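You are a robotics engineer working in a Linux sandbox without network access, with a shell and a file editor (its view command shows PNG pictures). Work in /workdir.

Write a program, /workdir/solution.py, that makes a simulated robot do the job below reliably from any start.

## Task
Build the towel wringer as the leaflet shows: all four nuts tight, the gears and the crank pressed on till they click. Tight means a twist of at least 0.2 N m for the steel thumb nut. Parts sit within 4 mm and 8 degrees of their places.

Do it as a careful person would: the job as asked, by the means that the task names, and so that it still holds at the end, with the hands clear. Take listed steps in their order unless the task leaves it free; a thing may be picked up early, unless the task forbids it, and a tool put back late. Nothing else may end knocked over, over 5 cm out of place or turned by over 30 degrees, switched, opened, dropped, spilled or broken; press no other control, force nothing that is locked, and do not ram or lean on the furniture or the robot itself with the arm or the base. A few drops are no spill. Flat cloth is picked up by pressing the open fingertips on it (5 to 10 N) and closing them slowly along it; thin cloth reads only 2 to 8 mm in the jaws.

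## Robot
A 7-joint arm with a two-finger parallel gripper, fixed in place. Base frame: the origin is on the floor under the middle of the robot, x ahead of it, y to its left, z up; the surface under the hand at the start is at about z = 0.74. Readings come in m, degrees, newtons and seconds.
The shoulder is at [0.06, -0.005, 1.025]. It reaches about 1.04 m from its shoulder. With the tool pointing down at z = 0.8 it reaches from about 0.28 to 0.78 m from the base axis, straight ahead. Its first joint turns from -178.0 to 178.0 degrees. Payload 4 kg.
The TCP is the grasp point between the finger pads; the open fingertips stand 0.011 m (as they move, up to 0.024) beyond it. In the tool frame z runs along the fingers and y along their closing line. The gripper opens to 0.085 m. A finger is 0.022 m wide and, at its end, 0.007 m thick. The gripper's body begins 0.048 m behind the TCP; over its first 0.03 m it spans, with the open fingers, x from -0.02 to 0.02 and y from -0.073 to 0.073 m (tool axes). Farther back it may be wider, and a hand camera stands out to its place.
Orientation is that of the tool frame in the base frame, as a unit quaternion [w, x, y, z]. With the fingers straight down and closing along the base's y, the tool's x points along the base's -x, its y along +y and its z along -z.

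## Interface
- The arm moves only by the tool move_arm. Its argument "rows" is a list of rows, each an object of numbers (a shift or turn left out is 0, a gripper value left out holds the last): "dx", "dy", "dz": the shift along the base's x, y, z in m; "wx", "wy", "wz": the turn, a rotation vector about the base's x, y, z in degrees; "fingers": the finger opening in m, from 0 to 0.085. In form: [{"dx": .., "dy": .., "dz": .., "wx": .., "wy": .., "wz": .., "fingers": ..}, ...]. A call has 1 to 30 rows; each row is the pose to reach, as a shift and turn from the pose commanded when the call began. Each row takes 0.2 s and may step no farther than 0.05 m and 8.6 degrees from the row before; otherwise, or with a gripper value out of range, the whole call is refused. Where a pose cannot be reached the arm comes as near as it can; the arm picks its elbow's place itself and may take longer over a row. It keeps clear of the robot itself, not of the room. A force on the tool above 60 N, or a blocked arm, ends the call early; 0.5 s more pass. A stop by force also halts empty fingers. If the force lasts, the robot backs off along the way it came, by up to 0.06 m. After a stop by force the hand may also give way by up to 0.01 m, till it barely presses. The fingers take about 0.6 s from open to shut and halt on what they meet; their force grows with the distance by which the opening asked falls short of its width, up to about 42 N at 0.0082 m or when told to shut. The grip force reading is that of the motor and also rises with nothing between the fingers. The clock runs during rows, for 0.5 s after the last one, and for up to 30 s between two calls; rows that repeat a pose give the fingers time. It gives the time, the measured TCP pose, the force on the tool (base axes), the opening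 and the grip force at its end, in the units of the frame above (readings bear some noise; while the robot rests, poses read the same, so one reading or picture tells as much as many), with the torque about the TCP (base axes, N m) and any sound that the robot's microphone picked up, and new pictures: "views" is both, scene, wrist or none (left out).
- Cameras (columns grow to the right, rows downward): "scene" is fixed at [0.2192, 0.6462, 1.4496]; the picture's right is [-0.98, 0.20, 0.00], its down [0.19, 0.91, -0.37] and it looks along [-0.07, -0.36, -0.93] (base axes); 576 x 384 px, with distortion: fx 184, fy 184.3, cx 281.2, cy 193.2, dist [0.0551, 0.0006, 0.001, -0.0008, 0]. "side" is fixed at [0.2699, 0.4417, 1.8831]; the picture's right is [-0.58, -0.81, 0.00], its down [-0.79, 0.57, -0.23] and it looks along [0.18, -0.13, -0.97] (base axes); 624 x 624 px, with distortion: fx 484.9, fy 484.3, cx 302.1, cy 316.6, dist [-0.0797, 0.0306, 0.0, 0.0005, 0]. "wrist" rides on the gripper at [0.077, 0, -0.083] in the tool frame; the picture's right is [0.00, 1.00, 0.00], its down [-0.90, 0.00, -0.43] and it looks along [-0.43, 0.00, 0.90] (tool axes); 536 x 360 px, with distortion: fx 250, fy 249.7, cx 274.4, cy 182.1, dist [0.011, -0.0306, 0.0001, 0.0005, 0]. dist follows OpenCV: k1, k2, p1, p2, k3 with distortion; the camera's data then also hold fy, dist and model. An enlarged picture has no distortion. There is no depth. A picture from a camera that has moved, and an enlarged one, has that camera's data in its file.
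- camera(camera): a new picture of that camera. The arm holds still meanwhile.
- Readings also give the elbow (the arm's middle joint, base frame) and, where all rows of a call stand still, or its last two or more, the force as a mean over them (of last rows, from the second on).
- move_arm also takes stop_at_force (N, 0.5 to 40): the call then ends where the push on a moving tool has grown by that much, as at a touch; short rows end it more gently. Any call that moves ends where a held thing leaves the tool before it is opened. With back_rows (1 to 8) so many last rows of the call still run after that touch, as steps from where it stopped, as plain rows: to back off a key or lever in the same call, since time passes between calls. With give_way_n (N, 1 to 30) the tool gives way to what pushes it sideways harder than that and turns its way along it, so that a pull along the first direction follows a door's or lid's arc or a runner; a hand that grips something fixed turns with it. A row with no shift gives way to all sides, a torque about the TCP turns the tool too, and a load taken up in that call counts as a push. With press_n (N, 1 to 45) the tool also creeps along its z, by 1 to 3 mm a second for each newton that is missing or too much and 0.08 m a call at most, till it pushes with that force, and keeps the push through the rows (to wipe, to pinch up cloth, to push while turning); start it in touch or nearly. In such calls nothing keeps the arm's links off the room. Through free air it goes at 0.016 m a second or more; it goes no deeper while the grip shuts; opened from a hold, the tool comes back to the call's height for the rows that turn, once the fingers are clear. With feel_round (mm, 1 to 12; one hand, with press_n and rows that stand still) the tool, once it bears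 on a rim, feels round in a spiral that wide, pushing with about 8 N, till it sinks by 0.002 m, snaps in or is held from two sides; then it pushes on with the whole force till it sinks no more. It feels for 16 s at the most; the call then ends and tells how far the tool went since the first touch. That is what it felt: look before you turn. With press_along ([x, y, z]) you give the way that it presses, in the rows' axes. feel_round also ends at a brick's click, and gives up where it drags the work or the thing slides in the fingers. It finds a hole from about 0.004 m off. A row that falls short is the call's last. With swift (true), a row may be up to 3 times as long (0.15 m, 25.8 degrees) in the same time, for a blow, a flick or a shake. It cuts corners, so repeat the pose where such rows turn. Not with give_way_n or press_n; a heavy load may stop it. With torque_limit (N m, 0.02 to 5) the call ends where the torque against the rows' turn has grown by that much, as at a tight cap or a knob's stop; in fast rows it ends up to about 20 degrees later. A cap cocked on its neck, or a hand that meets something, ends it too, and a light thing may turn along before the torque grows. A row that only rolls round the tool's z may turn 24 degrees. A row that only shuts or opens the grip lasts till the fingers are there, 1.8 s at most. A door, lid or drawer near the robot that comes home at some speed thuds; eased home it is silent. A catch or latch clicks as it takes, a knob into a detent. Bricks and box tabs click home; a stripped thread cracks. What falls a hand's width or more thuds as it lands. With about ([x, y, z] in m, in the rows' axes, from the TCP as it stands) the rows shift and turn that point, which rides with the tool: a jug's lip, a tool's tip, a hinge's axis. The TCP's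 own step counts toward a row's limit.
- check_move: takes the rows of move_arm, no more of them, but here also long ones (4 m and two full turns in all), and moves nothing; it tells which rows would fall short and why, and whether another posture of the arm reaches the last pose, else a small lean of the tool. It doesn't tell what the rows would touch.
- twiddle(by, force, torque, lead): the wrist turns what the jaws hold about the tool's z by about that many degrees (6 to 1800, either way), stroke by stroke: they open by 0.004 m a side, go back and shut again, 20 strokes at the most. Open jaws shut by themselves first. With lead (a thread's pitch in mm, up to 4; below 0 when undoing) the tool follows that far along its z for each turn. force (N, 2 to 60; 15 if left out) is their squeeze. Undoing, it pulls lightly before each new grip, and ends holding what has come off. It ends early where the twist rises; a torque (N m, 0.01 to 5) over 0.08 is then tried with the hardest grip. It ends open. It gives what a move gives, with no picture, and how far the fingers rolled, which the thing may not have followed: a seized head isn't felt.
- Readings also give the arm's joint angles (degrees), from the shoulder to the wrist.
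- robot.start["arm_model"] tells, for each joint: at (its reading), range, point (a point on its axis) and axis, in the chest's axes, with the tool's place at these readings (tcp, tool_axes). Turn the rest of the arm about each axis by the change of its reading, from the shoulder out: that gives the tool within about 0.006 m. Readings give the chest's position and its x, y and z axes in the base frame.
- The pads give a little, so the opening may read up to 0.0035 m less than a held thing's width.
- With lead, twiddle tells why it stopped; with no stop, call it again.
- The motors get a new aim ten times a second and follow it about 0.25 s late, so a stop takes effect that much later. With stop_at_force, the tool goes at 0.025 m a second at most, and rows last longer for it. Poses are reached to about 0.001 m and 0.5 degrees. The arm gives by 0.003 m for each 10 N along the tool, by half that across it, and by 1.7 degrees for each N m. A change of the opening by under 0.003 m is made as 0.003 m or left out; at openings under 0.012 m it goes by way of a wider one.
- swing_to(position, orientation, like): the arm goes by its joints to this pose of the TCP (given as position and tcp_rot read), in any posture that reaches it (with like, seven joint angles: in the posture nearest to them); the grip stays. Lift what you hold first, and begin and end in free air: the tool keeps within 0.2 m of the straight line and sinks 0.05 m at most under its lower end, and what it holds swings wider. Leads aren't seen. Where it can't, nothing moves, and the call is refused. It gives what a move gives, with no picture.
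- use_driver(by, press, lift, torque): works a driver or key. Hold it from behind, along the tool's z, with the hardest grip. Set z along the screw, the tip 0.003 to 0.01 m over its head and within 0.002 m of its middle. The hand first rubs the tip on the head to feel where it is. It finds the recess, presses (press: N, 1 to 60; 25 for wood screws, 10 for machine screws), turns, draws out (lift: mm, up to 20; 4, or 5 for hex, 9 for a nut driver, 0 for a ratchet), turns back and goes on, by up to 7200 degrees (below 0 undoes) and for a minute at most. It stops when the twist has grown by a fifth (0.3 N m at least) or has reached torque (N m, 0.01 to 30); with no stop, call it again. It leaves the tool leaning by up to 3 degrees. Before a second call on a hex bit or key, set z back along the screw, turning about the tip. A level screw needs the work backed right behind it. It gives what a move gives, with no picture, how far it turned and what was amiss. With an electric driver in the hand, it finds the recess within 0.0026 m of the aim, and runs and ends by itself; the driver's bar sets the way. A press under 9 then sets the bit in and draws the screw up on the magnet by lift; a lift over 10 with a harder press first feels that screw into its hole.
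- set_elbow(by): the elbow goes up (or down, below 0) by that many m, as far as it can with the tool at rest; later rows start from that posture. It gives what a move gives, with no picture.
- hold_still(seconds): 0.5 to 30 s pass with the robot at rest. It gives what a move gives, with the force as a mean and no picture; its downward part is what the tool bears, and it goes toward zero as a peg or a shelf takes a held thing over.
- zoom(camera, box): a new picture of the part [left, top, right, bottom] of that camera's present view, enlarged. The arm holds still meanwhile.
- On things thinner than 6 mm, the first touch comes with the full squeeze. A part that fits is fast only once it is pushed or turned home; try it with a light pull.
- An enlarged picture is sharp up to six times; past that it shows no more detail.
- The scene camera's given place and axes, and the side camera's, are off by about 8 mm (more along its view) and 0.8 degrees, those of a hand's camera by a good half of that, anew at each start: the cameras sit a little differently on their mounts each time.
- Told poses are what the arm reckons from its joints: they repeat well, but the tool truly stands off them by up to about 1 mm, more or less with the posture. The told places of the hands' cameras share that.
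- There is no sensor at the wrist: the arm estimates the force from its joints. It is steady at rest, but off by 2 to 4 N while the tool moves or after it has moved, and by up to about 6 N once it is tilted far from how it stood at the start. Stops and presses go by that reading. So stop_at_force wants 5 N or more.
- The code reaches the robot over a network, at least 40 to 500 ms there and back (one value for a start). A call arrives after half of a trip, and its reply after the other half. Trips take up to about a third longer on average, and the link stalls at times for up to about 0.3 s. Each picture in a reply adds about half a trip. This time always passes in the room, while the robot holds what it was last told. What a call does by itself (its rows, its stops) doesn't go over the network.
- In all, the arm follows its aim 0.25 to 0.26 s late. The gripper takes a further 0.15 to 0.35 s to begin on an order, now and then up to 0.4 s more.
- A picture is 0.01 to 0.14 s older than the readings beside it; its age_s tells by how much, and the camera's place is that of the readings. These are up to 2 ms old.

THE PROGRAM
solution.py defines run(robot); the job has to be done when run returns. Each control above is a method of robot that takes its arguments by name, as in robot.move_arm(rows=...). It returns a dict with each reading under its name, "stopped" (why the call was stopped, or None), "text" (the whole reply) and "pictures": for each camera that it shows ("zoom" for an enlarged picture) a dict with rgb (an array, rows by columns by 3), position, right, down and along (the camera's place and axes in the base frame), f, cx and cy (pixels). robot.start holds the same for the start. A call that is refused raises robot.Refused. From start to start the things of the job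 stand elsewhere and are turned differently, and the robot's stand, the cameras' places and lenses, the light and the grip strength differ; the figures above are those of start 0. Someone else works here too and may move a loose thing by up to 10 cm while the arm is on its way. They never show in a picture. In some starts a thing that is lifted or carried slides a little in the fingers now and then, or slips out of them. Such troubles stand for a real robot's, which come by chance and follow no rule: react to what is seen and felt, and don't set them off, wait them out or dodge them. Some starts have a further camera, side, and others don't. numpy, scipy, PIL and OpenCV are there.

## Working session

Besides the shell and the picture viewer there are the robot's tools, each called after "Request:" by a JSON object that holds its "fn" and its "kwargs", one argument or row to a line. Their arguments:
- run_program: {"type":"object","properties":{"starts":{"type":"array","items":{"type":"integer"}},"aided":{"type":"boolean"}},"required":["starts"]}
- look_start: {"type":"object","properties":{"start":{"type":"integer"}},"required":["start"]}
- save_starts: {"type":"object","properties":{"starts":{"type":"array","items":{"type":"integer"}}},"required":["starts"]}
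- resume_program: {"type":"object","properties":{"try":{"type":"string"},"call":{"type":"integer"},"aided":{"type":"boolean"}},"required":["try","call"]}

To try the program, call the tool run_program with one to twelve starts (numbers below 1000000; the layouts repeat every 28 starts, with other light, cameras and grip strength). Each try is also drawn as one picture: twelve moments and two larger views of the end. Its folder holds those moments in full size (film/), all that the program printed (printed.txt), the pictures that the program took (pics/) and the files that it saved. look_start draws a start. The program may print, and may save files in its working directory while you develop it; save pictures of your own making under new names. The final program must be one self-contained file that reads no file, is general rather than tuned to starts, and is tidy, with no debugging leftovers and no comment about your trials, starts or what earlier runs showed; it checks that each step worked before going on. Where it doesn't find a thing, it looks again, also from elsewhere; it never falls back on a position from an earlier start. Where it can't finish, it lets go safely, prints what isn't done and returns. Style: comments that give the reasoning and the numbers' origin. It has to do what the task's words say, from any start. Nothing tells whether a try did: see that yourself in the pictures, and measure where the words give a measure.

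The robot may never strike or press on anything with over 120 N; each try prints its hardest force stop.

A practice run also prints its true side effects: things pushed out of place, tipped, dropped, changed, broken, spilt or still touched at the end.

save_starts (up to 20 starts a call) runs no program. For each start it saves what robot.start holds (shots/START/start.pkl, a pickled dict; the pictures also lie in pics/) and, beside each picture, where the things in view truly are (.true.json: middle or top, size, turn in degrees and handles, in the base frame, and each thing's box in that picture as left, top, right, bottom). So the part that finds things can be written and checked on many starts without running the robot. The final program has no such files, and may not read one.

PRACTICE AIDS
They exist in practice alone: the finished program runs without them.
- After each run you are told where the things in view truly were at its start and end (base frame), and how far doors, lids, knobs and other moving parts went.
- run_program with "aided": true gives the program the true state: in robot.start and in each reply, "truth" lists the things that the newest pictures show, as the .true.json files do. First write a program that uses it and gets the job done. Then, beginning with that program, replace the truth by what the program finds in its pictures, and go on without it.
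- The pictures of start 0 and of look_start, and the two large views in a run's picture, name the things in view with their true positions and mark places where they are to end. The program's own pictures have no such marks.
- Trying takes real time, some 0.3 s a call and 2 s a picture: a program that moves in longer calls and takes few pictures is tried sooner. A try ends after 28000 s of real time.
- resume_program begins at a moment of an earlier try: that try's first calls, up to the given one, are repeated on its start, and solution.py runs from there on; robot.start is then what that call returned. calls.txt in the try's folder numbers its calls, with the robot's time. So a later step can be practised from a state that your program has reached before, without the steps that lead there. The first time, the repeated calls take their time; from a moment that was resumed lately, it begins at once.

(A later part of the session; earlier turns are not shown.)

View /workdir/m.jpg

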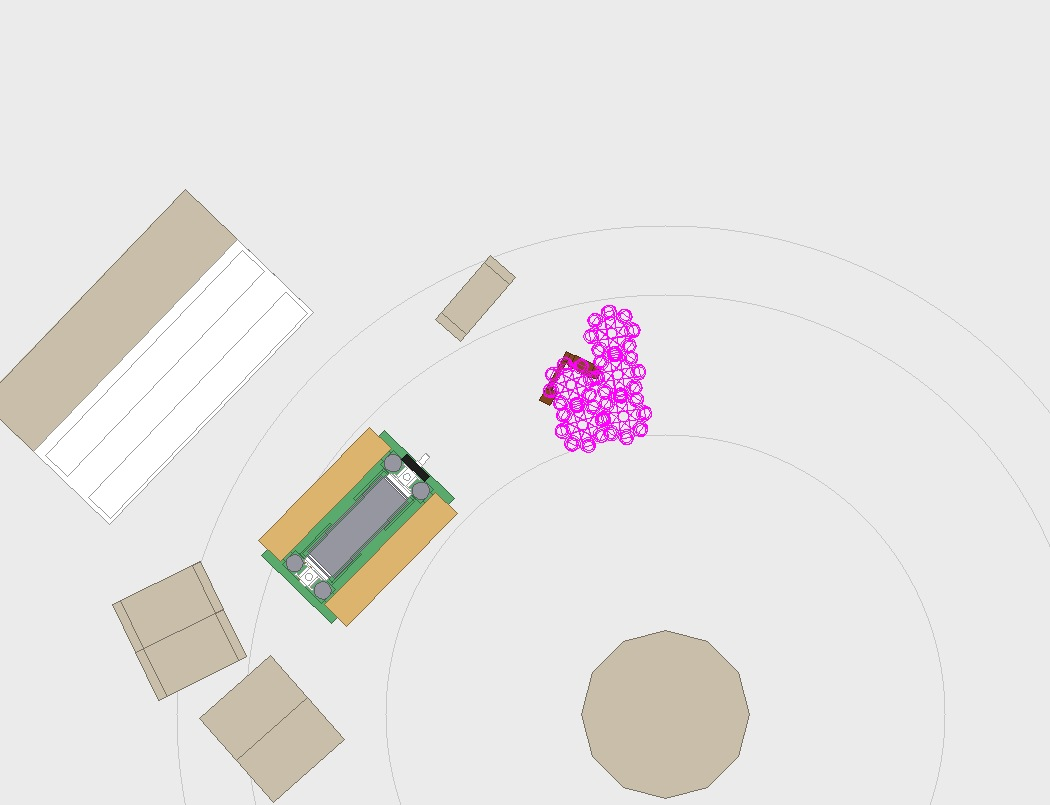

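```bash
cd /workdir && ls && wc -l src/*.py && cat src/f_grasp.py
```

```text
ba.py
base0.py
body.py
cal.py
cands.py
d1.txt
d2.txt
dev.py
devhead.py
dry
dry.py
dry.sh
dry_all.txt
dry_all_old.txt
ed.py
ev.sh
fin.sh
fitframe.py
fitparts.py
holds.py
insp.py
lay.py
lg.sh
log.txt
ls_truth.py
m.jpg
m1.jpg
m56_1.npy
m56_2.npy
mk.sh
mont.py
pics
pk.py
rbody.py
res.py
runs
scores.py
shots
solution.py
src
src_034
src_042
src_046
src_049
start0
t.py
t2.py
t3.py
top.py
top0.jpg
top1.jpg
topv.py
   185 src/a_geom.py
   247 src/b_view.py
   269 src/c_parts.py
   214 src/d_arm.py
   140 src/e_scene.py
   316 src/f_grasp.py
   411 src/g_look.py
   175 src/h_work.py
   469 src/i_build.py
  2426 total


# ---------------------------------------------------------------------------------------------
# Where the parts go, and how to hold them for it.
# ---------------------------------------------------------------------------------------------

class Seat:
    """A part's place in the frame's axes; the gears are at the frame's +x end.

    The part comes in against the direction out, and can first catch on something entry mm from
    home. Where the hand can't follow it all the way, it may slide the last drop mm by itself.
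    The last thread mm are screwed.
    """

    def __init__(self, kind, pose, entry, drop=0, thread=0, out=Z):
        self.kind, self.pose, self.out = kind, pose, out
        self.entry, self.drop, self.thread = entry, drop, thread


LOWER_SHAFT, UPPER_SHAFT = shift(z=82.5) @ turn(90 * Y), shift(z=126.5) @ turn(90 * Y)

# In the leaflet's order. The heights are the parts' sizes added up.
SEATS = [Seat(PAN, shift(z=12), 5),
         *[Seat(BLOCK, shift(s * UPRIGHT_X, 0, 65), 88, drop=24) for s in SIDES],
         Seat(LOWER_ROLLER, LOWER_SHAFT, 30),
         *[Seat(BOARD, shift(0, s * PEG_Y, 95), 13) for s in SIDES],
         Seat(UPPER_ROLLER, UPPER_SHAFT, 36),
         *[Seat(SADDLE, shift(s * UPRIGHT_X, 0, 138), 15, drop=10) for s in SIDES],
         *[Seat(SPRING, shift(s * UPRIGHT_X, 0, 152), 10) for s in SIDES],
         Seat(BRIDGE, shift(z=180), 22),
         *[Seat(NUT, shift(*at, 188), 14, thread=6) for at in STUDS],
         Seat(GEAR, shift(113) @ LOWER_SHAFT, 31, out=X),
         Seat(GEAR, shift(113) @ UPPER_SHAFT, 12, out=X),
         Seat(CRANK, shift(127.5) @ LOWER_SHAFT, 16, out=X)]

Grasp = namedtuple("Grasp", "pose width point cost")    # pose: the tool's, in the part's axes
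# The part's pose, the tool's in its axes, and the mm by which the fingers open and the part falls.
Station = namedtuple("Station", "pose tool play drop")
Plan = namedtuple("Plan", "cost thing grasp pick place")

# The hand stops this far short of a grasp to look: small parts are then clear of the fingers.
STAND_OFF = shift(z=-55)


def pinches(point, closing, approach, width, depths, cost=0.0, leans=range(-180, 180, 15),
            lean_cost=0.02, lead=0):
    """Grasps round a point: leaning about the closing line, with the tips depths beyond it.

    On a low part, leaning pads go on by up to lead mm, so that their lowest corners bear on it.
    """
    grasps = []
    for side, lean, (rank, depth) in itertools.product(SIDES, leans, enumerate(depths)):
        pose = (from_axes(np.cross(side * closing, approach), side * closing, approach, point)
                @ shift(np.copysign(lead * np.sin(np.radians(2 * lean)), lean)) @ turn(lean * Y)
                @ shift(z=depth - fingertip(width)))
        grasps.append(Grasp(pose, width, np.array(point, float),
                            cost + 0.5 * rank + lean_cost * min(abs(lean), 60)))
    return grasps


def bar_pinches(middle, along, approach, width, depths, offsets, rolls=(0,)):
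    """Grasps across a long part, best near its middle and with the nearer end well in view."""
    grasps = []
    for offset, roll in itertools.product(offsets, rolls):
        rolled = apply(turn(roll * along), approach)
        # Rolled, the tips go deeper, so that the upper one still bears on the part.
        deeper = np.add(depths, width / 2 * np.sin(np.radians(abs(roll))))
        for grasp in pinches(middle + offset * along, np.cross(rolled, along), rolled, width,
                             deeper, abs(offset) / 30 + abs(roll) / 3, range(-50, 51, 10), 0.01):
            ends = apply(inv(grasp.pose @ CAMERA), middle + np.outer(SIDES, 115 * along))
            shown = np.all(ends[:, 1] > -0.68 * ends[:, 2])     # below the picture's upper edge
            grasps.append(grasp._replace(cost=grasp.cost + 2 * (not shown)))
    return grasps


GRASPS = {
    PAN: bar_pinches(11 * Z, X, -Z, 54, (2, -2), (0, 15, 30)),
    BLOCK: (pinches(13 * Z, X, -Z, 23, (-2, 4)) + pinches(13 * Z, Y, -Z, 34, (4, -2), 1)
            + pinches(13 * Z, Z, X, 26, (4, -2), 1)),
    LOWER_ROLLER: bar_pinches(3 * Z, Z, X, 44, (12, 7), (0, 10, -10)),
    UPPER_ROLLER: bar_pinches(0 * Z, Z, X, 44, (12, 7), (0, 10, -10)),
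    BOARD: bar_pinches(4 * Z, X, -Z, 44, (8, 5, 2, -0.5), (0, 20, 35, 90),
                       rolls=(0, 5, -5, 10, -10, 15, -15)),
    SADDLE: pinches(9.3 * Z, X, -Z, 23, (2, -1)) + pinches(9.3 * Z, Y, -Z, 34, (4, -1), 1),
    SPRING: pinches(13 * Z, X, -Z, 17.5, (3, -1)),
    BRIDGE: bar_pinches(4 * Z, X, -Z, 32, (8, 5, 2, -1), (0, 15, 28)),
    NUT: pinches(9.5 * Z, X, -Z, 25.5, (5, 2, -1, -5.5), lead=7),
    GEAR: pinches(5 * Z, X, -Z, 44, (3, 0, -2.5, -6), lead=8),
    CRANK: (pinches(8 * Z, Y, -Z, 22, (3, 1, -2), lead=8)
            + pinches(61 * X + 30 * Z, X, -Z, 18.5, (8, 4, 1), 1)),
}


def likes(kind, pose):
    """The poses in which a kind looks the same as in this one."""
    return [pose @ turn(angle * Z) for angle in range(0, 360, kind.period or 10)]


def reaches(poses, grasp):
    """(effort, part's pose) for those of the poses at which the arm can hold the grasp."""
    found = []
    for pose in poses:
        tool = pose @ grasp.pose
        joints = best_posture(tool) if tool[2, 2] < -0.2 else None
        if joints is not None:
            found.append((strain(joints) + 1 + tool[2, 2] + 3 * abs(tool[2, 1]), pose))
    return sorted(found, key=first)


def finger_play(scene, thing, pose, tool, width, way, plays):
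    """The first of plays by which the fingers can be open round a thing and on the way off it."""
    def roomy(opening, shares):
        # 1.2 mm is a little more than the arm's error.
        return all(scene.room(hand_bodies(shift(*share * way) @ tool, opening), thing,
                              enough=2) >= 1.2 for share in shares)

    if roomy(width, [0]) and follows(best_posture(tool),
                                     [shift(*share * way) @ tool for share in (0.3, 0.6, 1)]):
        for play in plays:
            if (gap(hand_bodies(tool, width + play), [(thing.kind.shape, pose)], 2) >= 1.5
                    and roomy(width + play, (0, 0.1, 0.25, 0.45, 0.7, 1))):
                return play
    return None


def picks_of(scene, thing, grasp, reached):
    """(effort, Station) for those of the reached poses at which the fingers get at a thing."""
    # A small thing in a tight spot may be taken askew: the jaws turn it square as they shut.
    skews = (0, 12, -12, 24, -24) if thing.kind in (BLOCK, SADDLE) else (0,)
    for skew, blind, (effort, pose) in itertools.product(skews, (False, True), reached):
        tool = turn(skew * Z, apply(pose, grasp.point)) @ pose @ grasp.pose
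        if thing.bars(tool) or scene.screens(thing, pose, tool @ STAND_OFF) != blind:
            continue
        play = finger_play(scene, thing, pose, tool, grasp.width, -60 * tool[:3, 2],
                           np.array([14, 9, 5]) + abs(skew) / 2)
        if play:
            hand = [body for back in (0, 25, 50)
                    for body in hand_bodies(tool @ shift(z=-back), grasp.width)]
            tight = 10 - gap(hand, scene.obstacles(thing), 10)
            yield (effort + (14 - play) / 8 + tight / 6 + abs(skew) / 2 + 2 * blind,
                   Station(pose, inv(pose) @ tool, play, 0))


def places_of(scene, thing, grasp, reached, seat):
    """(effort, Station) for those of the reached poses at which the fingers can leave a thing."""
    out, entry = (scene.frame.pose[:3, :3] @ seat.out, seat.entry) if seat else (Z, 10)
    drops = range(0, seat.drop + 1, 2) if seat else [0]
    for (effort, pose), drop in itertools.product(reached, drops):
        held = shift(z=drop) @ pose
        play = finger_play(scene, thing, held, held @ grasp.pose, grasp.width, (entry + 30) * out,
                           plays=[8])
        if play:
            lined_up = shift(*(entry + 8) * out) @ pose
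            blind = bool(seat) and scene.screens(thing, lined_up, lined_up @ grasp.pose)
            yield effort + drop / 12 + 2 * blind, Station(pose, grasp.pose, play, drop)


def plan_move(scene, thing, start, goal, seat=None):
    """The best Plan to take a thing from start to goal (its seat, or a place on the table)."""
    kind = thing.kind
    starts, goals = likes(kind, start), likes(kind, goal)
    options = []
    for grasp in GRASPS[kind]:
        # A nut is turned about the tool's z; the crank is pushed on by its hub.
        if seat and (kind is NUT and grasp.pose[2, 2] > -0.999 or kind is CRANK and grasp.point[0]):
            continue
        picks = reaches(starts, grasp)
        places = picks and reaches(goals, grasp)
        if places:
            options.append((grasp.cost + picks[0][0] + places[0][0], grasp, picks, places))
    best = None
    for hope, grasp, picks, places in sorted(options, key=first):
        if best and hope > best.cost - 0.2:
            break
        pick = min(itertools.islice(picks_of(scene, thing, grasp, picks), 3),
                   key=first, default=None)
        place = pick and next(places_of(scene, thing, grasp, places, seat), None)
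        if place and (not best or grasp.cost + pick[0] + place[0] < best.cost):
            best = Plan(grasp.cost + pick[0] + place[0], thing, grasp, pick[1], place[1])
    return best


def free_spots(scene, thing):
    """Spots in easy reach with the most room round them. Amid the kit, there is surely table."""
    spots = np.array([around_shoulder(bearing, radius, scene.table)
                      for bearing in range(-88, 89, 4) for radius in range(400, 641, 30)])
    spots = spots[depth_in(scene.extent, spots) > 15]
    room = np.min([shape.distance(apply(inv(pose), spots + height * Z)) - height / 2
                   for shape, pose in scene.obstacles(thing) for height in (5, 90)], axis=0)
    merit = np.minimum(room, thing.kind.shape.radius + 50) - norm(spots - thing.centre, axis=1) / 25
    chosen = []
    for spot in spots[np.argsort(-merit)]:
        if all(norm(spot - other) > 55 for other in chosen):
            chosen.append(spot)
    return chosen[:5]


def stopovers(scene, thing, rests):
    """Poses in which a thing can be put down, the handiest first."""
    kind = thing.kind
    for spot, rest in itertools.product(free_spots(scene, thing), rests):
        period = (kind.period or 1) if abs(rest[2, 2]) > 0.99 else 360
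        for yaw in range(0, period, 45):
            pose = (shift(*spot) @ turn((from_shoulder(spot)[0] + yaw) * Z)
                    @ shift(*-apply(rest, kind.shape.centre)[:2]) @ rest)
            if gap([(kind.shape, pose)], scene.obstacles(thing)) > 12:
                yield pose


def plan_stopover(scene, thing, seat):
    """A Plan that puts a thing down where it can be gripped anew for its seat, or None."""
    kind = thing.kind

    def by_way_of(rests, onward):
        # The cheapest of the first few stopovers that lead on, and the costs from each that does.
        options, costs = [], []
        for pose in stopovers(scene, thing, rests):
            cost = onward(pose)
            if cost < np.inf:
                costs.append((cost, pose))
                plan = plan_move(scene, thing, thing.pose, pose)
                options += [(plan.cost + cost, plan)] if plan else []
            if len(options) == 6 or len(costs) == 16:
                break
        return min(options, key=first, default=(0, None))[1], sorted(costs, key=first)

    def cost_of(start, goal, seat=None):
        plan = plan_move(scene, thing, start, goal, seat)
        return plan.cost if plan else np.inf

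    def cost_to_seat(pose):
        return cost_of(pose, scene.frame.pose @ seat.pose, seat)

    def cost_by_lasts(pose):
        costs = (cost + cost_of(pose, last) for cost, last in lasts[:8])
        return next(filter(np.isfinite, costs), np.inf)

    plan, lasts = by_way_of([kind.rests[len(kind.laid) - 1]], cost_to_seat)
    # What lies on its head, or with its top away from the robot, is stood up in two goes. A gear
    # takes one, since it is put on as it stands on its edge.
    on_a_side = [rest for rest in kind.rests if abs(rest[2, 2]) < 0.1]
    return plan or by_way_of(on_a_side, cost_to_seat if kind is GEAR else cost_by_lasts)[0]


# The frame is slid by a grip across both posts of one upright, with the palm above its studs.
FRAME_GRASP = Grasp(shift(UPRIGHT_X, 0, 164) @ FINGERS_DOWN, 72, np.array([UPRIGHT_X, 0, 150]), 0)
# Drawn sideways there, a plate that bears on its corners turns about this point by itself. A turn
# about any other point takes a torque that wrings the posts out of the fingers.
PIVOT = -130 * X
# The room that the wringer takes once it is built; nothing could be lifted from under its boards.
BUILT = Shape([slab(125, 92, 0, 200)], step=10)


def handy(scene, pose, spare):
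    """Whether nuts, gears and crank can be put on a frame at this pose, give or take spare mm."""
    def reached(tools):
        postures = (posture(shift(*way) @ tool) for tool in tools
                    for way in spare * np.array([X, -X, Y, -Y]))
        return all(joints is not None and joints[3] > 20 for joints in postures)

    def pushes(places, slants):
        # places are the ends of the push as the frame's (x, z); slants are the tool's (dip, spin).
        for dip, spin in slants:
            tools = [pose @ shift(out, 0, height) @ turn(spin * X) @ turn(-dip * Y)
                     @ from_axes(Z, Y, -X, 22 * X) for out, height in places]
            if reached(tools) and scene.room(hand_bodies(tools[0], 52), *scene.things) > 10:
                return True
        return False

    crank = [(CRANK.rough, pose @ shift(out) @ SEATS[-1].pose) for out in (0, 45)]
    return (reached(shift(*at) @ turn(from_shoulder(at)[0] * Z) @ FINGERS_DOWN
                    for at in apply(pose, [(*stud, 255) for stud in STUDS]))
            and pushes(((180, 82), (118, 82), (160, 126)), ((30, 0), (30, 25), (30, -25)))
            and pushes(((182, 82), (135, 82)), ((30, 0), (45, 0)))
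            and scene.room(crank, *scene.things) > 5 + spare / 8)


def frame_grip(way):
    """The handier tool pose, in the frame's axes, for sliding it through some poses; or None."""
    options = []
    for roll in (0, 180):
        grip = FRAME_GRASP.pose @ turn(roll * Z)
        path = [posture(pose @ shift(z=up) @ grip) for pose in way for up in (0, 70)]
        if all(joints is not None for joints in path) and np.ptp(path, axis=0).max() < 180:
            options.append((max(map(strain, path)), grip))
    return min(options, key=first, default=(0, None))[1]


def plan_slide(scene):
    """The least slide that makes the frame handy: its poses, and the loose things in its way.

    Held by one end, it is drawn lengthways, turned, and drawn again. The poses have that end at +x.
    """
    frame, best = scene.frame, None
    riding = [thing for thing in scene.things if thing is frame or thing.built_in is not None]
    small = [thing for thing in scene.things if thing.kind.small and thing not in riding]
    options = [((abs(pull) + abs(more)) / 50 + abs(angle) / 20, start, pull, angle, more)
               for start in likes(FRAME, frame.pose) for pull in range(-80, 201, 20)
               for angle in range(-60, 61, 5) for more in range(-90, 91, 30)]
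    for cost, start, pull, angle, more in sorted(options, key=first):
        if best and cost > best[0]:
            break
        end = start @ shift(pull) @ turn(angle * Z, PIVOT) @ shift(more)
        if (depth_in(scene.extent, apply(end, np.outer(SIDES, UPRIGHT_X * X))).min() < -20
                or not any(handy(scene, pose, 12) for pose in likes(FRAME, end))):
            continue
        way = [start @ shift(a * pull) @ turn(b * angle * Z, PIVOT) @ shift(c * more)
               for a, b, c in np.clip((np.arange(13)[:, None] - (0, 4, 10)) / (4, 6, 2), 0, 1)]
        bodies = [(FRAME.rough, pose) for pose in way] + [(BUILT, end)]
        if frame_grip(way) is not None and gap(bodies, scene.obstacles(*riding, *small)) > 10:
            blocking = [thing for thing in small if gap(bodies, [thing.body]) < 14]
            if not best or cost + 2 * len(blocking) < best[0]:
                best = cost + 2 * len(blocking), way, blocking
    if not best:
        raise Trouble("there is no room to bring the frame within reach")
    return best[1:]
```

```bash
cd /workdir && cat src/i_build.py
```

```text
# ---------------------------------------------------------------------------------------------
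# Keeping track of the frame, and bringing things within reach.
# ---------------------------------------------------------------------------------------------

class Arranger(Handler):
    """Moves what the hand can't work at where it stands."""

    def measure_frame(self, views, near):
        """Refine the frame's pose, above all near a point; tells whether it seems to be there."""
        frame = self.scene.frame
        self.past(views, frame)

        def fitted(way):
            pose, support = fit(views, FRAME.shape, frame.pose @ shift(*way),
                                (1.2, 1.2, 0.4, 0.001, 0.001, 0.15), (3, 2, 1.2, 0.7), shift(*near))
            return shift(z=frame.pose[2, 3]) @ levelled(pose), support - 0.08 * any(way)

        pose, support = fitted(0 * X)
        if support < PLAIN - 0.05:
            pose, support = max(map(fitted, 3 * np.array([0 * X, X, -X, Y, -Y])), key=second)
        shown = sum(len(match.points) for match in matches_of(views, FRAME.shape, pose, 1))
        log("frame", *[x for d in [shift(*-near) @ pose @ inv(frame.pose) @ shift(*near)] for x in (d[:2, 3], rotvec_of(d)[2:])], "%.2f" % support, shown)
        # The arm's own error is about 1 mm; more than that is believed of a clear view only.
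        moved = norm(apply(pose @ inv(frame.pose), near) - near)
        if support > PLAIN - (0.11 if moved < 1 else 0.03):
            self.scene.move(frame, pose)
        return shown < 30 or support > FRAME.sure

    def find_frame_again(self):
        """Find the frame near where it was, with the same end at its +x."""
        scene, frame, before = self.scene, self.scene.frame, self.scene.frame.pose
        bearing, radius = from_shoulder(frame.centre)
        places = [(bearing + aside, radius) for aside in (14, -14)]
        views = [view for _, view in self.look_from(places)]

        def fitted(guess, doubt=ON_TABLE, reaches=(6, 4, 2, 1.5)):
            scene.move(frame, guess)
            return fit(self.past(views, frame, self.held), FRAME.shape, guess, doubt, reaches)

        guesses = [pose for view in views for _, pose in scan(view, FRAME, shift(z=scene.table))]
        best = max((fitted(max(likes(FRAME, guess), key=lambda like: like[:, 0] @ before[:, 0]))
                    for guess in [before] + guesses), key=second)
        # Its many parallel edges can hold a fit a few mm beside the truth, so a poor fit is tried
        # again from round about.
        nudges = np.diag([8, 8, 0, 0, 0, 4])[[0, 1, 5]]
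        for nudge in 2 * [*nudges, *-nudges]:
            if best[1] < PLAIN:
                best = max(best, fitted(best[0] @ motion(nudge)), key=second)
        pose, support = best
        log("frame again", (pose - before)[:3, 3], rotvec_of(pose @ inv(before)), support)
        scene.move(frame, pose if support > FRAME.sure else before)
        if support <= FRAME.sure:
            raise Trouble("the frame is not to be seen")
        views = [view for place in places[::-1] if self.look_from([place])
                 for view in self.upright_views(pose)]
        pose, support = fitted(pose, (2, 2, 0.4, 0.001, 0.001, 1), (4, 3, 2, 1.2, 0.8))
        log("frame fine", (pose - frame.pose)[:3, 3], rotvec_of(pose @ inv(frame.pose)), support)
        scene.move(frame, shift(z=before[2, 3]) @ levelled(pose))

    def slide_frame(self, way):
        """Grip the frame, slide it through the given poses and look where it has come to stand."""
        arm, frame = self.arm, self.scene.frame
        steps = [pose @ inv(way[0]) for pose in way]
        grip = inv(frame.pose) @ way[0] @ frame_grip(way)
        self.open_to(WIDE_OPEN)
        self.travel(frame.pose @ grip @ shift(z=-60))
        for _ in range(2):
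            if not self.measure_frame([self.picture()], arm.pose[:3, 3]):
                return self.find_frame_again()
            self.ease(frame.pose @ grip @ shift(z=-15))
        if self.feel(-15 * Z, 2) > 1.5:
            raise Trouble("the fingers met something on their way to the frame")
        arm.grip(0)
        if abs(arm.opening - FRAME_GRASP.width) < 3:
            tools = [step @ arm.aim for step in steps]
            # At 10 mm and 3 degrees a second, the heavy frame stays in the grip.
            arm.follow([pose for start, end in zip(tools, tools[1:])
                        for pose in between(start, end, 2, 0.6)])
            self.scene.move(frame, shift(z=frame.pose[2, 3]) @ levelled(arm.pose @ inv(grip)))
        arm.grip(WIDE_OPEN)
        self.ease(arm.aim @ shift(z=-70))
        self.find_frame_again()

    def set_frame_handy(self):
        """Settle which end gets the gears; where neither can be worked at, slide the frame."""
        scene, frame = self.scene, self.scene.frame
        for _ in range(10):
            for spare, pose in itertools.product((40, 20, 0), likes(FRAME, frame.pose)):
                if handy(scene, pose, spare):
                    return scene.move(frame, pose)      # what is in by now is alike end for end
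            way, blocking = plan_slide(scene)
            log("slide", (way[-1] - way[0])[:3, 3], rotvec_of(way[-1] @ inv(way[0])), [t.kind.name for t in blocking])
            if blocking:
                self.clear_away(blocking[0], [(BUILT, pose) for pose in way[::2]])
            else:
                self.slide_frame(way)
        raise Trouble("the frame could not be brought within reach")

    def clear_away(self, thing, taken):
        """Put a thing somewhere else than where the bodies taken are going to be."""
        crowded = copy.copy(self.scene)
        crowded.fixtures = crowded.fixtures + taken
        for pose in stopovers(crowded, thing, thing.kind.laid[::-1]):
            plan = plan_move(self.scene, thing, thing.pose, pose)
            if plan:
                self.take(plan)
                return self.put_down(plan.place)
        raise Trouble(f"a {thing.kind.name} is in the frame's way")

    def draw_near(self, boards):
        """Hook a board by its far edge and draw it to the near end of its rack; tells if it did."""
        arm, scene = self.arm, self.scene
        board = min(boards, key=lambda board: from_shoulder(board.centre)[1])
        away = board.centre - SHOULDER
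        board.pose = max(likes(BOARD, board.pose), key=lambda like: like[:3, 1] @ away)
        pull = max([-apply(inv(board.pose), pose[:3, 3])[1]
                    for shape, pose in scene.fixtures if shape is FIXTURES[BOARD]], default=0)
        if pull <= 15:
            return False
        self.open_to(WIDE_OPEN)
        for lean, along in itertools.product(range(25, 56, 5), (0, 25, -25)):
            # The fingertips' lower edges go 6 mm below its top, their sides 5 mm beyond its edge.
            hook = (shift(along, 27 + 6 * np.tan(np.radians(lean)), 2) @ turn(lean * X)
                    @ from_axes(Y, X, -Z, 0 * Z) @ shift(11, 0, -fingertip(WIDE_OPEN)))
            way = board.pose @ [shift(z=40) @ hook, hook, shift(y=-pull - 5) @ hook]
            joints = best_posture(way[0])
            if follows(joints, way) and joints[3] > 20 and self.passable(way[:2], 1):
                break
        else:
            return False
        log("draw", lean, along, pull)
        self.travel(way[0])
        board.pose = self.close_up(board)[0]
        self.ease(board.pose @ shift(z=15) @ hook)
        if self.feel(-15 * Z, 2) < 2.5:
            self.feel(-(pull + 5) * board.pose[:3, 1], 4, BUMP)
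            board.pose = board.pose @ shift(y=5 + (inv(board.pose) @ arm.pose - hook)[1, 3])
        self.ease(shift(*10 * board.pose[:3, 1] + 40 * Z) @ arm.aim)
        self.check_place(board)
        return True


# ---------------------------------------------------------------------------------------------
# Building the wringer.
# ---------------------------------------------------------------------------------------------

PITCH = 1.0     # mm; the studs are M6
TIGHT = 0.3     # N m: the 0.2 that is asked for, and the 0.1 by which the torque reading wavers
STROKE = 264    # degrees of one turning stroke, well inside the last joint's range
PRESS_FITS = (GEAR, CRANK)


class Fitter(Arranger):
    """Builds the parts in, checking each by eye, by feel and by ear."""

    def __init__(self, robot):
        super().__init__(robot)
        self.filled = {}        # the part that has been put into each seat

    def fetch(self, seat):
        """Get a part for a seat into the fingers, by way of the table if need be: its Station."""
        scene, kind = self.scene, seat.kind
        goal = scene.frame.pose @ seat.pose
        for _ in range(4):
            if not scene.loose(kind):
                self.survey([kind], fallen=True)
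            loose = scene.loose(kind)
            if not loose:
                raise Trouble("it is nowhere to be seen")
            plans = [plan_move(scene, thing, thing.pose, goal, seat) for thing in loose]
            plan = min(filter(None, plans), key=first, default=None)
            # A board that the jaws reach only aslant is better drawn nearer, where there is room.
            square = plan and abs(plan.grasp.pose[2, 1]) < 0.1
            if kind is BOARD and not square and self.draw_near(loose):
                continue
            if plan:
                self.take(plan)
                return plan.place
            plan = next(filter(None, (plan_stopover(scene, thing, seat) for thing in loose)), None)
            if not plan:
                self.find_again(loose[0])       # it may lie otherwise than was thought
                break
            log("stopover", plan.place.pose[:3, 3])
            self.take(plan)
            self.put_down(plan.place)
        raise Trouble("the hand can't get a fitting grip on it")

    def offset(self, seat, pose):
        """How far out of its seat a part at this pose is, and how far beside its way in."""
        way = (inv(self.scene.frame.pose) @ pose - seat.pose)[:3, 3]
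        return way @ seat.out, norm(np.cross(way, seat.out))

    def height(self, seat):
        """How far out of its seat the held part is."""
        return self.offset(seat, self.arm.pose @ self.hold)[0]

    def line_up(self, seat, place):
        """Bring the held part before its seat, judging both in the same pictures: its Station."""
        frame = self.scene.frame
        home = inv(frame.pose) @ place.pose

        def tool_at(before):
            return frame.pose @ shift(*(seat.entry + before) * seat.out) @ home @ inv(self.hold)

        # A nut hides its stud, so it is held beside it for the looks.
        aside = shift(-24 * (seat.kind is NUT))
        looks, sought = [12, 5], False
        while looks:
            if self.has_slid():
                place = self.place_for(frame.pose @ seat.pose, seat)
                if not place:
                    raise Trouble("it has slid too far in the fingers")
                home = inv(frame.pose) @ place.pose
            change = inv(self.arm.aim) @ tool_at(12)
            if norm(change[:3, 3]) > 30 or norm(rotvec_of(change)) > 10:
                self.travel(tool_at(30))
            self.ease(tool_at(looks.pop(0)) @ aside)
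            near = apply(frame.pose @ home, seat.kind.shape.centre)
            if not self.measure_frame(self.measure_hold(), near) and not sought:
                self.find_frame_again()
                looks, sought = [12, 5], True
        self.ease(tool_at(3))
        return place

    def slide_in(self, seat, end, spiral):
        """Push the held part along its way till it is end mm from home; tells if it got there.

        Where it catches, it is felt in along a spiral of so many mm.
        """
        arm, out = self.arm, self.scene.frame.pose[:3, :3] @ seat.out
        for _ in range(3):
            # Slowly where it may catch, faster in between, and slowly again at the end.
            for mark, step in ((seat.entry - 6, 1), (end + 5, 3), (end, 1)):
                height = self.height(seat)
                if end <= mark < height - 0.5 and self.feel((mark - height) * out, step) > 2.5:
                    break
            height = self.height(seat)
            log("slid to %.1f of %.1f" % (height, end))
            if height < end + 3.5 or arm.clicked and seat.kind in PRESS_FITS:
                return True
            early = height - seat.entry
            if early > 1.2:
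                # It stands out of the fingers farther than was thought, which also misled the eye.
                self.hold = self.gripped = shift(*-early * out @ arm.pose[:3, :3]) @ self.gripped
                return False
            sank = arm.follow([arm.aim] * 3, press_n=8, feel_round=spiral,
                              press_along=(-out).tolist())
            log("FELT to %.1f" % self.height(seat))
            if not sank or self.height(seat) > height - 1.5:
                break
        return False

    def press_on(self, out):
        """Press harder and harder till it clicks; by 25 N, the part would slide in the fingers."""
        for force in (10, 14, 18, 22):
            self.arm.follow([self.arm.aim] * 10, press_n=force, press_along=(-out).tolist())
            if self.arm.clicked:
                return True
        return False

    def insert(self, seat, place):
        """Put the held part into its seat and let go of it."""
        arm, thing, frame = self.arm, self.held, self.scene.frame
        for spiral in (3, 5, 5):
            try:
                place = self.line_up(seat, place)
            except Trouble:
                if self.holding() or self.offset(seat, arm.pose @ self.hold)[1] > 4:
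                    raise
                break       # it slipped out right before its seat, and may have fallen in
            out, arm.clicked = frame.pose[:3, :3] @ seat.out, False
            # A part that is not dropped is aimed a little past its place, to be felt bearing.
            there = self.slide_in(seat, place.drop or seat.thread - 1.5, spiral)
            height = self.height(seat)
            if seat.kind in PRESS_FITS:
                there = height < 8 and self.press_on(out)
            elif height < seat.entry - 40:
                there = True        # so deep in its guides, it settles best once it is let go
            if there:
                break
            self.check_grip()
            self.feel((seat.entry + 12 - height) * out, 3, 20)
            if seat.kind is GEAR and height < 2:
                self.put_down()
                thing.pose = thing.pose @ OVERTURNED
                raise Trouble("it goes home without a click, as if the wrong way round")
        else:
            raise Trouble("it does not go in")
        self.let_go(place.play)
        thing.built_in = min(likes(seat.kind, seat.pose),
                             key=lambda like: norm(rotvec_of(inv(frame.pose @ like) @ thing.pose)))
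        thing.pose, self.filled[seat] = frame.pose @ thing.built_in, thing
        if not seat.thread:
            self.ease(shift(*45 * out) @ arm.aim)

    def unseat(self, seat, pose=None):
        """Count a seat's part as loose again: at a pose, or wherever it is found."""
        thing = self.filled.pop(seat)
        thing.built_in = None
        if pose is None:
            self.find_again(thing)
        else:
            thing.pose = pose
        raise Trouble("it is not in its place")

    def screw_down(self, seat, nut):
        """Run a nut down its stud in long strokes, then try it with the torque."""
        arm, frame = self.arm, self.scene.frame
        upright = turn(from_shoulder(nut.centre)[0] * Z) @ FINGERS_DOWN
        opening, left = GRASPS[NUT][0].width + 9, seat.thread

        def tool_at(roll):
            # The fingertips end 3.5 mm above the nut's foot, which keeps them off the bridge.
            foot = apply(frame.pose @ seat.pose, left * Z)[2]
            return shift(*nut.pose[:2, 3], foot + 3.5 + fingertip(24)) @ upright @ turn(roll * Z)

        def roll(by, opening, **options):
            angles = *np.linspace(0, by, int(abs(by) / 22.1) + 2), by       # a row may roll by 24
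            return arm.follow([arm.aim @ turn(angle * Z) for angle in angles], opening, **options)

        def roll_to(angle):
            self.freely(roll(angle - rotvec_of(inv(upright) @ arm.aim)[2], opening))

        def go_to(angle):
            roll_to(angle)
            self.ease(tool_at(angle))

        def measure():
            # Two looks from opposite sides give its axis and its height.
            nut.pose, views = frame.pose @ seat.pose @ shift(z=left), []
            for angle in (90, -90):
                roll_to(angle)
                views.append(self.picture(nut.centre, 25))
            nut.pose, support = fit(self.past(views, nut), NUT.shape, nut.pose,
                                    (1.5, 1.5, 3, 0.1, 0.1, 0.1), (4, 3, 2, 1.2, 0.8))
            log("nut at", (inv(frame.pose @ seat.pose) @ nut.pose)[:3, 3], support)
            height, beside = self.offset(seat, nut.pose)
            if support < 0.75 * NUT.sure or beside > 3:
                self.unseat(seat)
            return height

        if norm((tool_at(0) - arm.aim)[:3, 3]) > 15:
            self.open_to(opening)
            self.travel(tool_at(0))
        left = measure()
        for _ in range(4):
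            for _ in range(int(max(left + 0.3, 0) / PITCH * 360 / STROKE) + 1):
                left = max(0, left - PITCH * STROKE / 360)
                go_to(-STROKE / 2)
                if roll(STROKE, 0, torque_limit=1.5 * TIGHT) and left < 1.5:
                    break
            go_to(-90)
            tight = arm.call("twiddle", by=360, torque=TIGHT, lead=PITCH)
            go_to(90)
            left = measure()
            if tight and left < 1.5:
                return self.ease(shift(z=30) @ arm.aim)
        raise Trouble("it does not get tight")

    def vantages(self, thing):
        """Tool poses to look at a part in the frame from; first the near ones that show much."""
        arm, lens = self.arm, self.past([self.lens], thing)[0]

        def merit(pose, joints):
            lens.pose, lens.hand = pose @ CAMERA, finger_bodies(pose, arm.opening)
            seen = lens.sees(lens.trace(thing.kind.rough, thing.pose)[0])
            return min(seen.mean(), 0.6) - np.abs(joints - arm.joints).max() / 600

        options = [(merit(arm.aim, arm.joints) + 0.1, arm.aim)]
        distance = 235 + thing.kind.shape.radius / 2
        for side, slope, roll in itertools.product(range(0, 360, 30), (40, 60, 80), (0, 60, -60)):
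            way = (self.scene.frame.pose @ turn(side * Z) @ turn(-slope * Y))[:3, 0]
            pose = looking(thing.centre + distance * way, thing.centre, roll)
            if posture(pose) is not None:
                options.append((merit(pose, posture(pose)), pose))
        return map(second, sorted(options, key=first, reverse=True))

    def inspect(self, seat, thing):
        """Make sure that a part sits in its place, from up to three sides where it shows well."""
        frame, kind, home, views = self.scene.frame, thing.kind, thing.pose, []
        for stand in self.vantages(thing):
            sight = thing.centre - apply(stand, CAMERA[:3, 3])
            if any(angle_between(sight, thing.centre - view.eye) < 25 for view in views):
                continue
            if stand is not self.arm.aim:
                if not self.passable([stand], 20):
                    continue
                self.travel(stand)
            pose, support, new = self.close_up(thing, (), (1, 1, 2, 1, 1, 1), (3, 2, 1.2, 0.8, 0.8))
            # The task allows 4 mm and 8 degrees.
            if (support > kind.sure and norm((pose - home)[:3, 3]) < 3.8
                    and norm(rotvec_of(pose @ inv(home))) < 6 and kind is not PAN):
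                return
            views += new
            if len(views) == 3:
                break
        if kind is PAN:
            # On the ridge round its place it stands just 3 mm high, which one view does not show.
            pose, support = fit(views, kind.shape, home, (3, 3, 3, 0.5, 1, 1), (5, 3, 2, 1.2, 0.8))
            log("pan at", (inv(home) @ pose)[:3, 3], support)
            if support > kind.sure and self.offset(seat, pose)[0] < 1.3:
                return
        # It may have stuck somewhere on its way in; a long part may also hang by one end.
        out, crosswise = frame.pose[:3, :3] @ seat.out, frame.pose[:3, 1]
        guesses = [shift(*up * out) @ turn(side * np.degrees(up / 90) * crosswise, thing.centre)
                   @ home for up in range(0, seat.entry + 4, 3)
                   for side in (0, *SIDES * int(not kind.small and 0 < up < 20))]
        pose, support = max((fit(views, kind.shape, guess, (2, 2, 3, 4, 4, 4), (4, 3, 2, 1.2))
                             for guess in guesses), key=second)
        log("NOT SEATED", (pose - home)[:3, 3], rotvec_of(pose @ inv(home)), support)
        self.unseat(seat, pose if support > kind.sure else None)

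    def build_in(self, seat):
        if seat not in self.filled:
            self.insert(seat, self.fetch(seat))
        (self.screw_down if seat.thread else self.inspect)(seat, self.filled[seat])

    def recover(self):
        """After a trouble: have the fingers empty, and know where the part is that they held."""
        thing = self.held
        if thing:
            self.arm.grip(0)
            if self.holding():
                return self.put_down()
            self.let_go(8)
            self.find_again(thing)

    def persist(self, step, *arguments):
        """Do a step, starting it afresh after a trouble."""
        for left in range(7, -1, -1):
            try:
                self.recover()
                return step(*arguments)
            except Trouble as trouble:
                log("TROUBLE", trouble)
                if not left:
                    raise

    def look_round(self):
        if not self.scene.frame:
            self.find_frame()
        self.survey()
        self.scene.fence()
        log("missing", [kind.name for kind in self.missing()])

    def stand_clear(self):
        self.travel(self.overview(from_shoulder(self.arm.pose[:3, 3])[0], 450))


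def run(robot):
    fitter = Fitter(robot)
    steps = [(f"fitting the {seat.kind.name}", fitter.build_in, seat) for seat in SEATS]
    # The pan goes in before the frame is slid, since it lies where the frame may have to go.
    steps[:1] = [("finding the kit", fitter.look_round), steps[0],
                 ("setting the frame within reach", fitter.set_frame_handy)]
    try:
        while steps:
            fitter.persist(*steps[0][1:])
            steps.pop(0)
        print("The wringer is built.")
    except Exception as trouble:        # whatever it was, the hand still has to let go safely
        print(f"Gave up on {steps[0][0]}: {trouble}.")
        print("Not done: " + ", ".join(step[0] for step in steps) + ".")
    try:
        fitter.persist(fitter.stand_clear)
    except Trouble as trouble:
        print(f"The hand could not be brought clear: {trouble}.")
```

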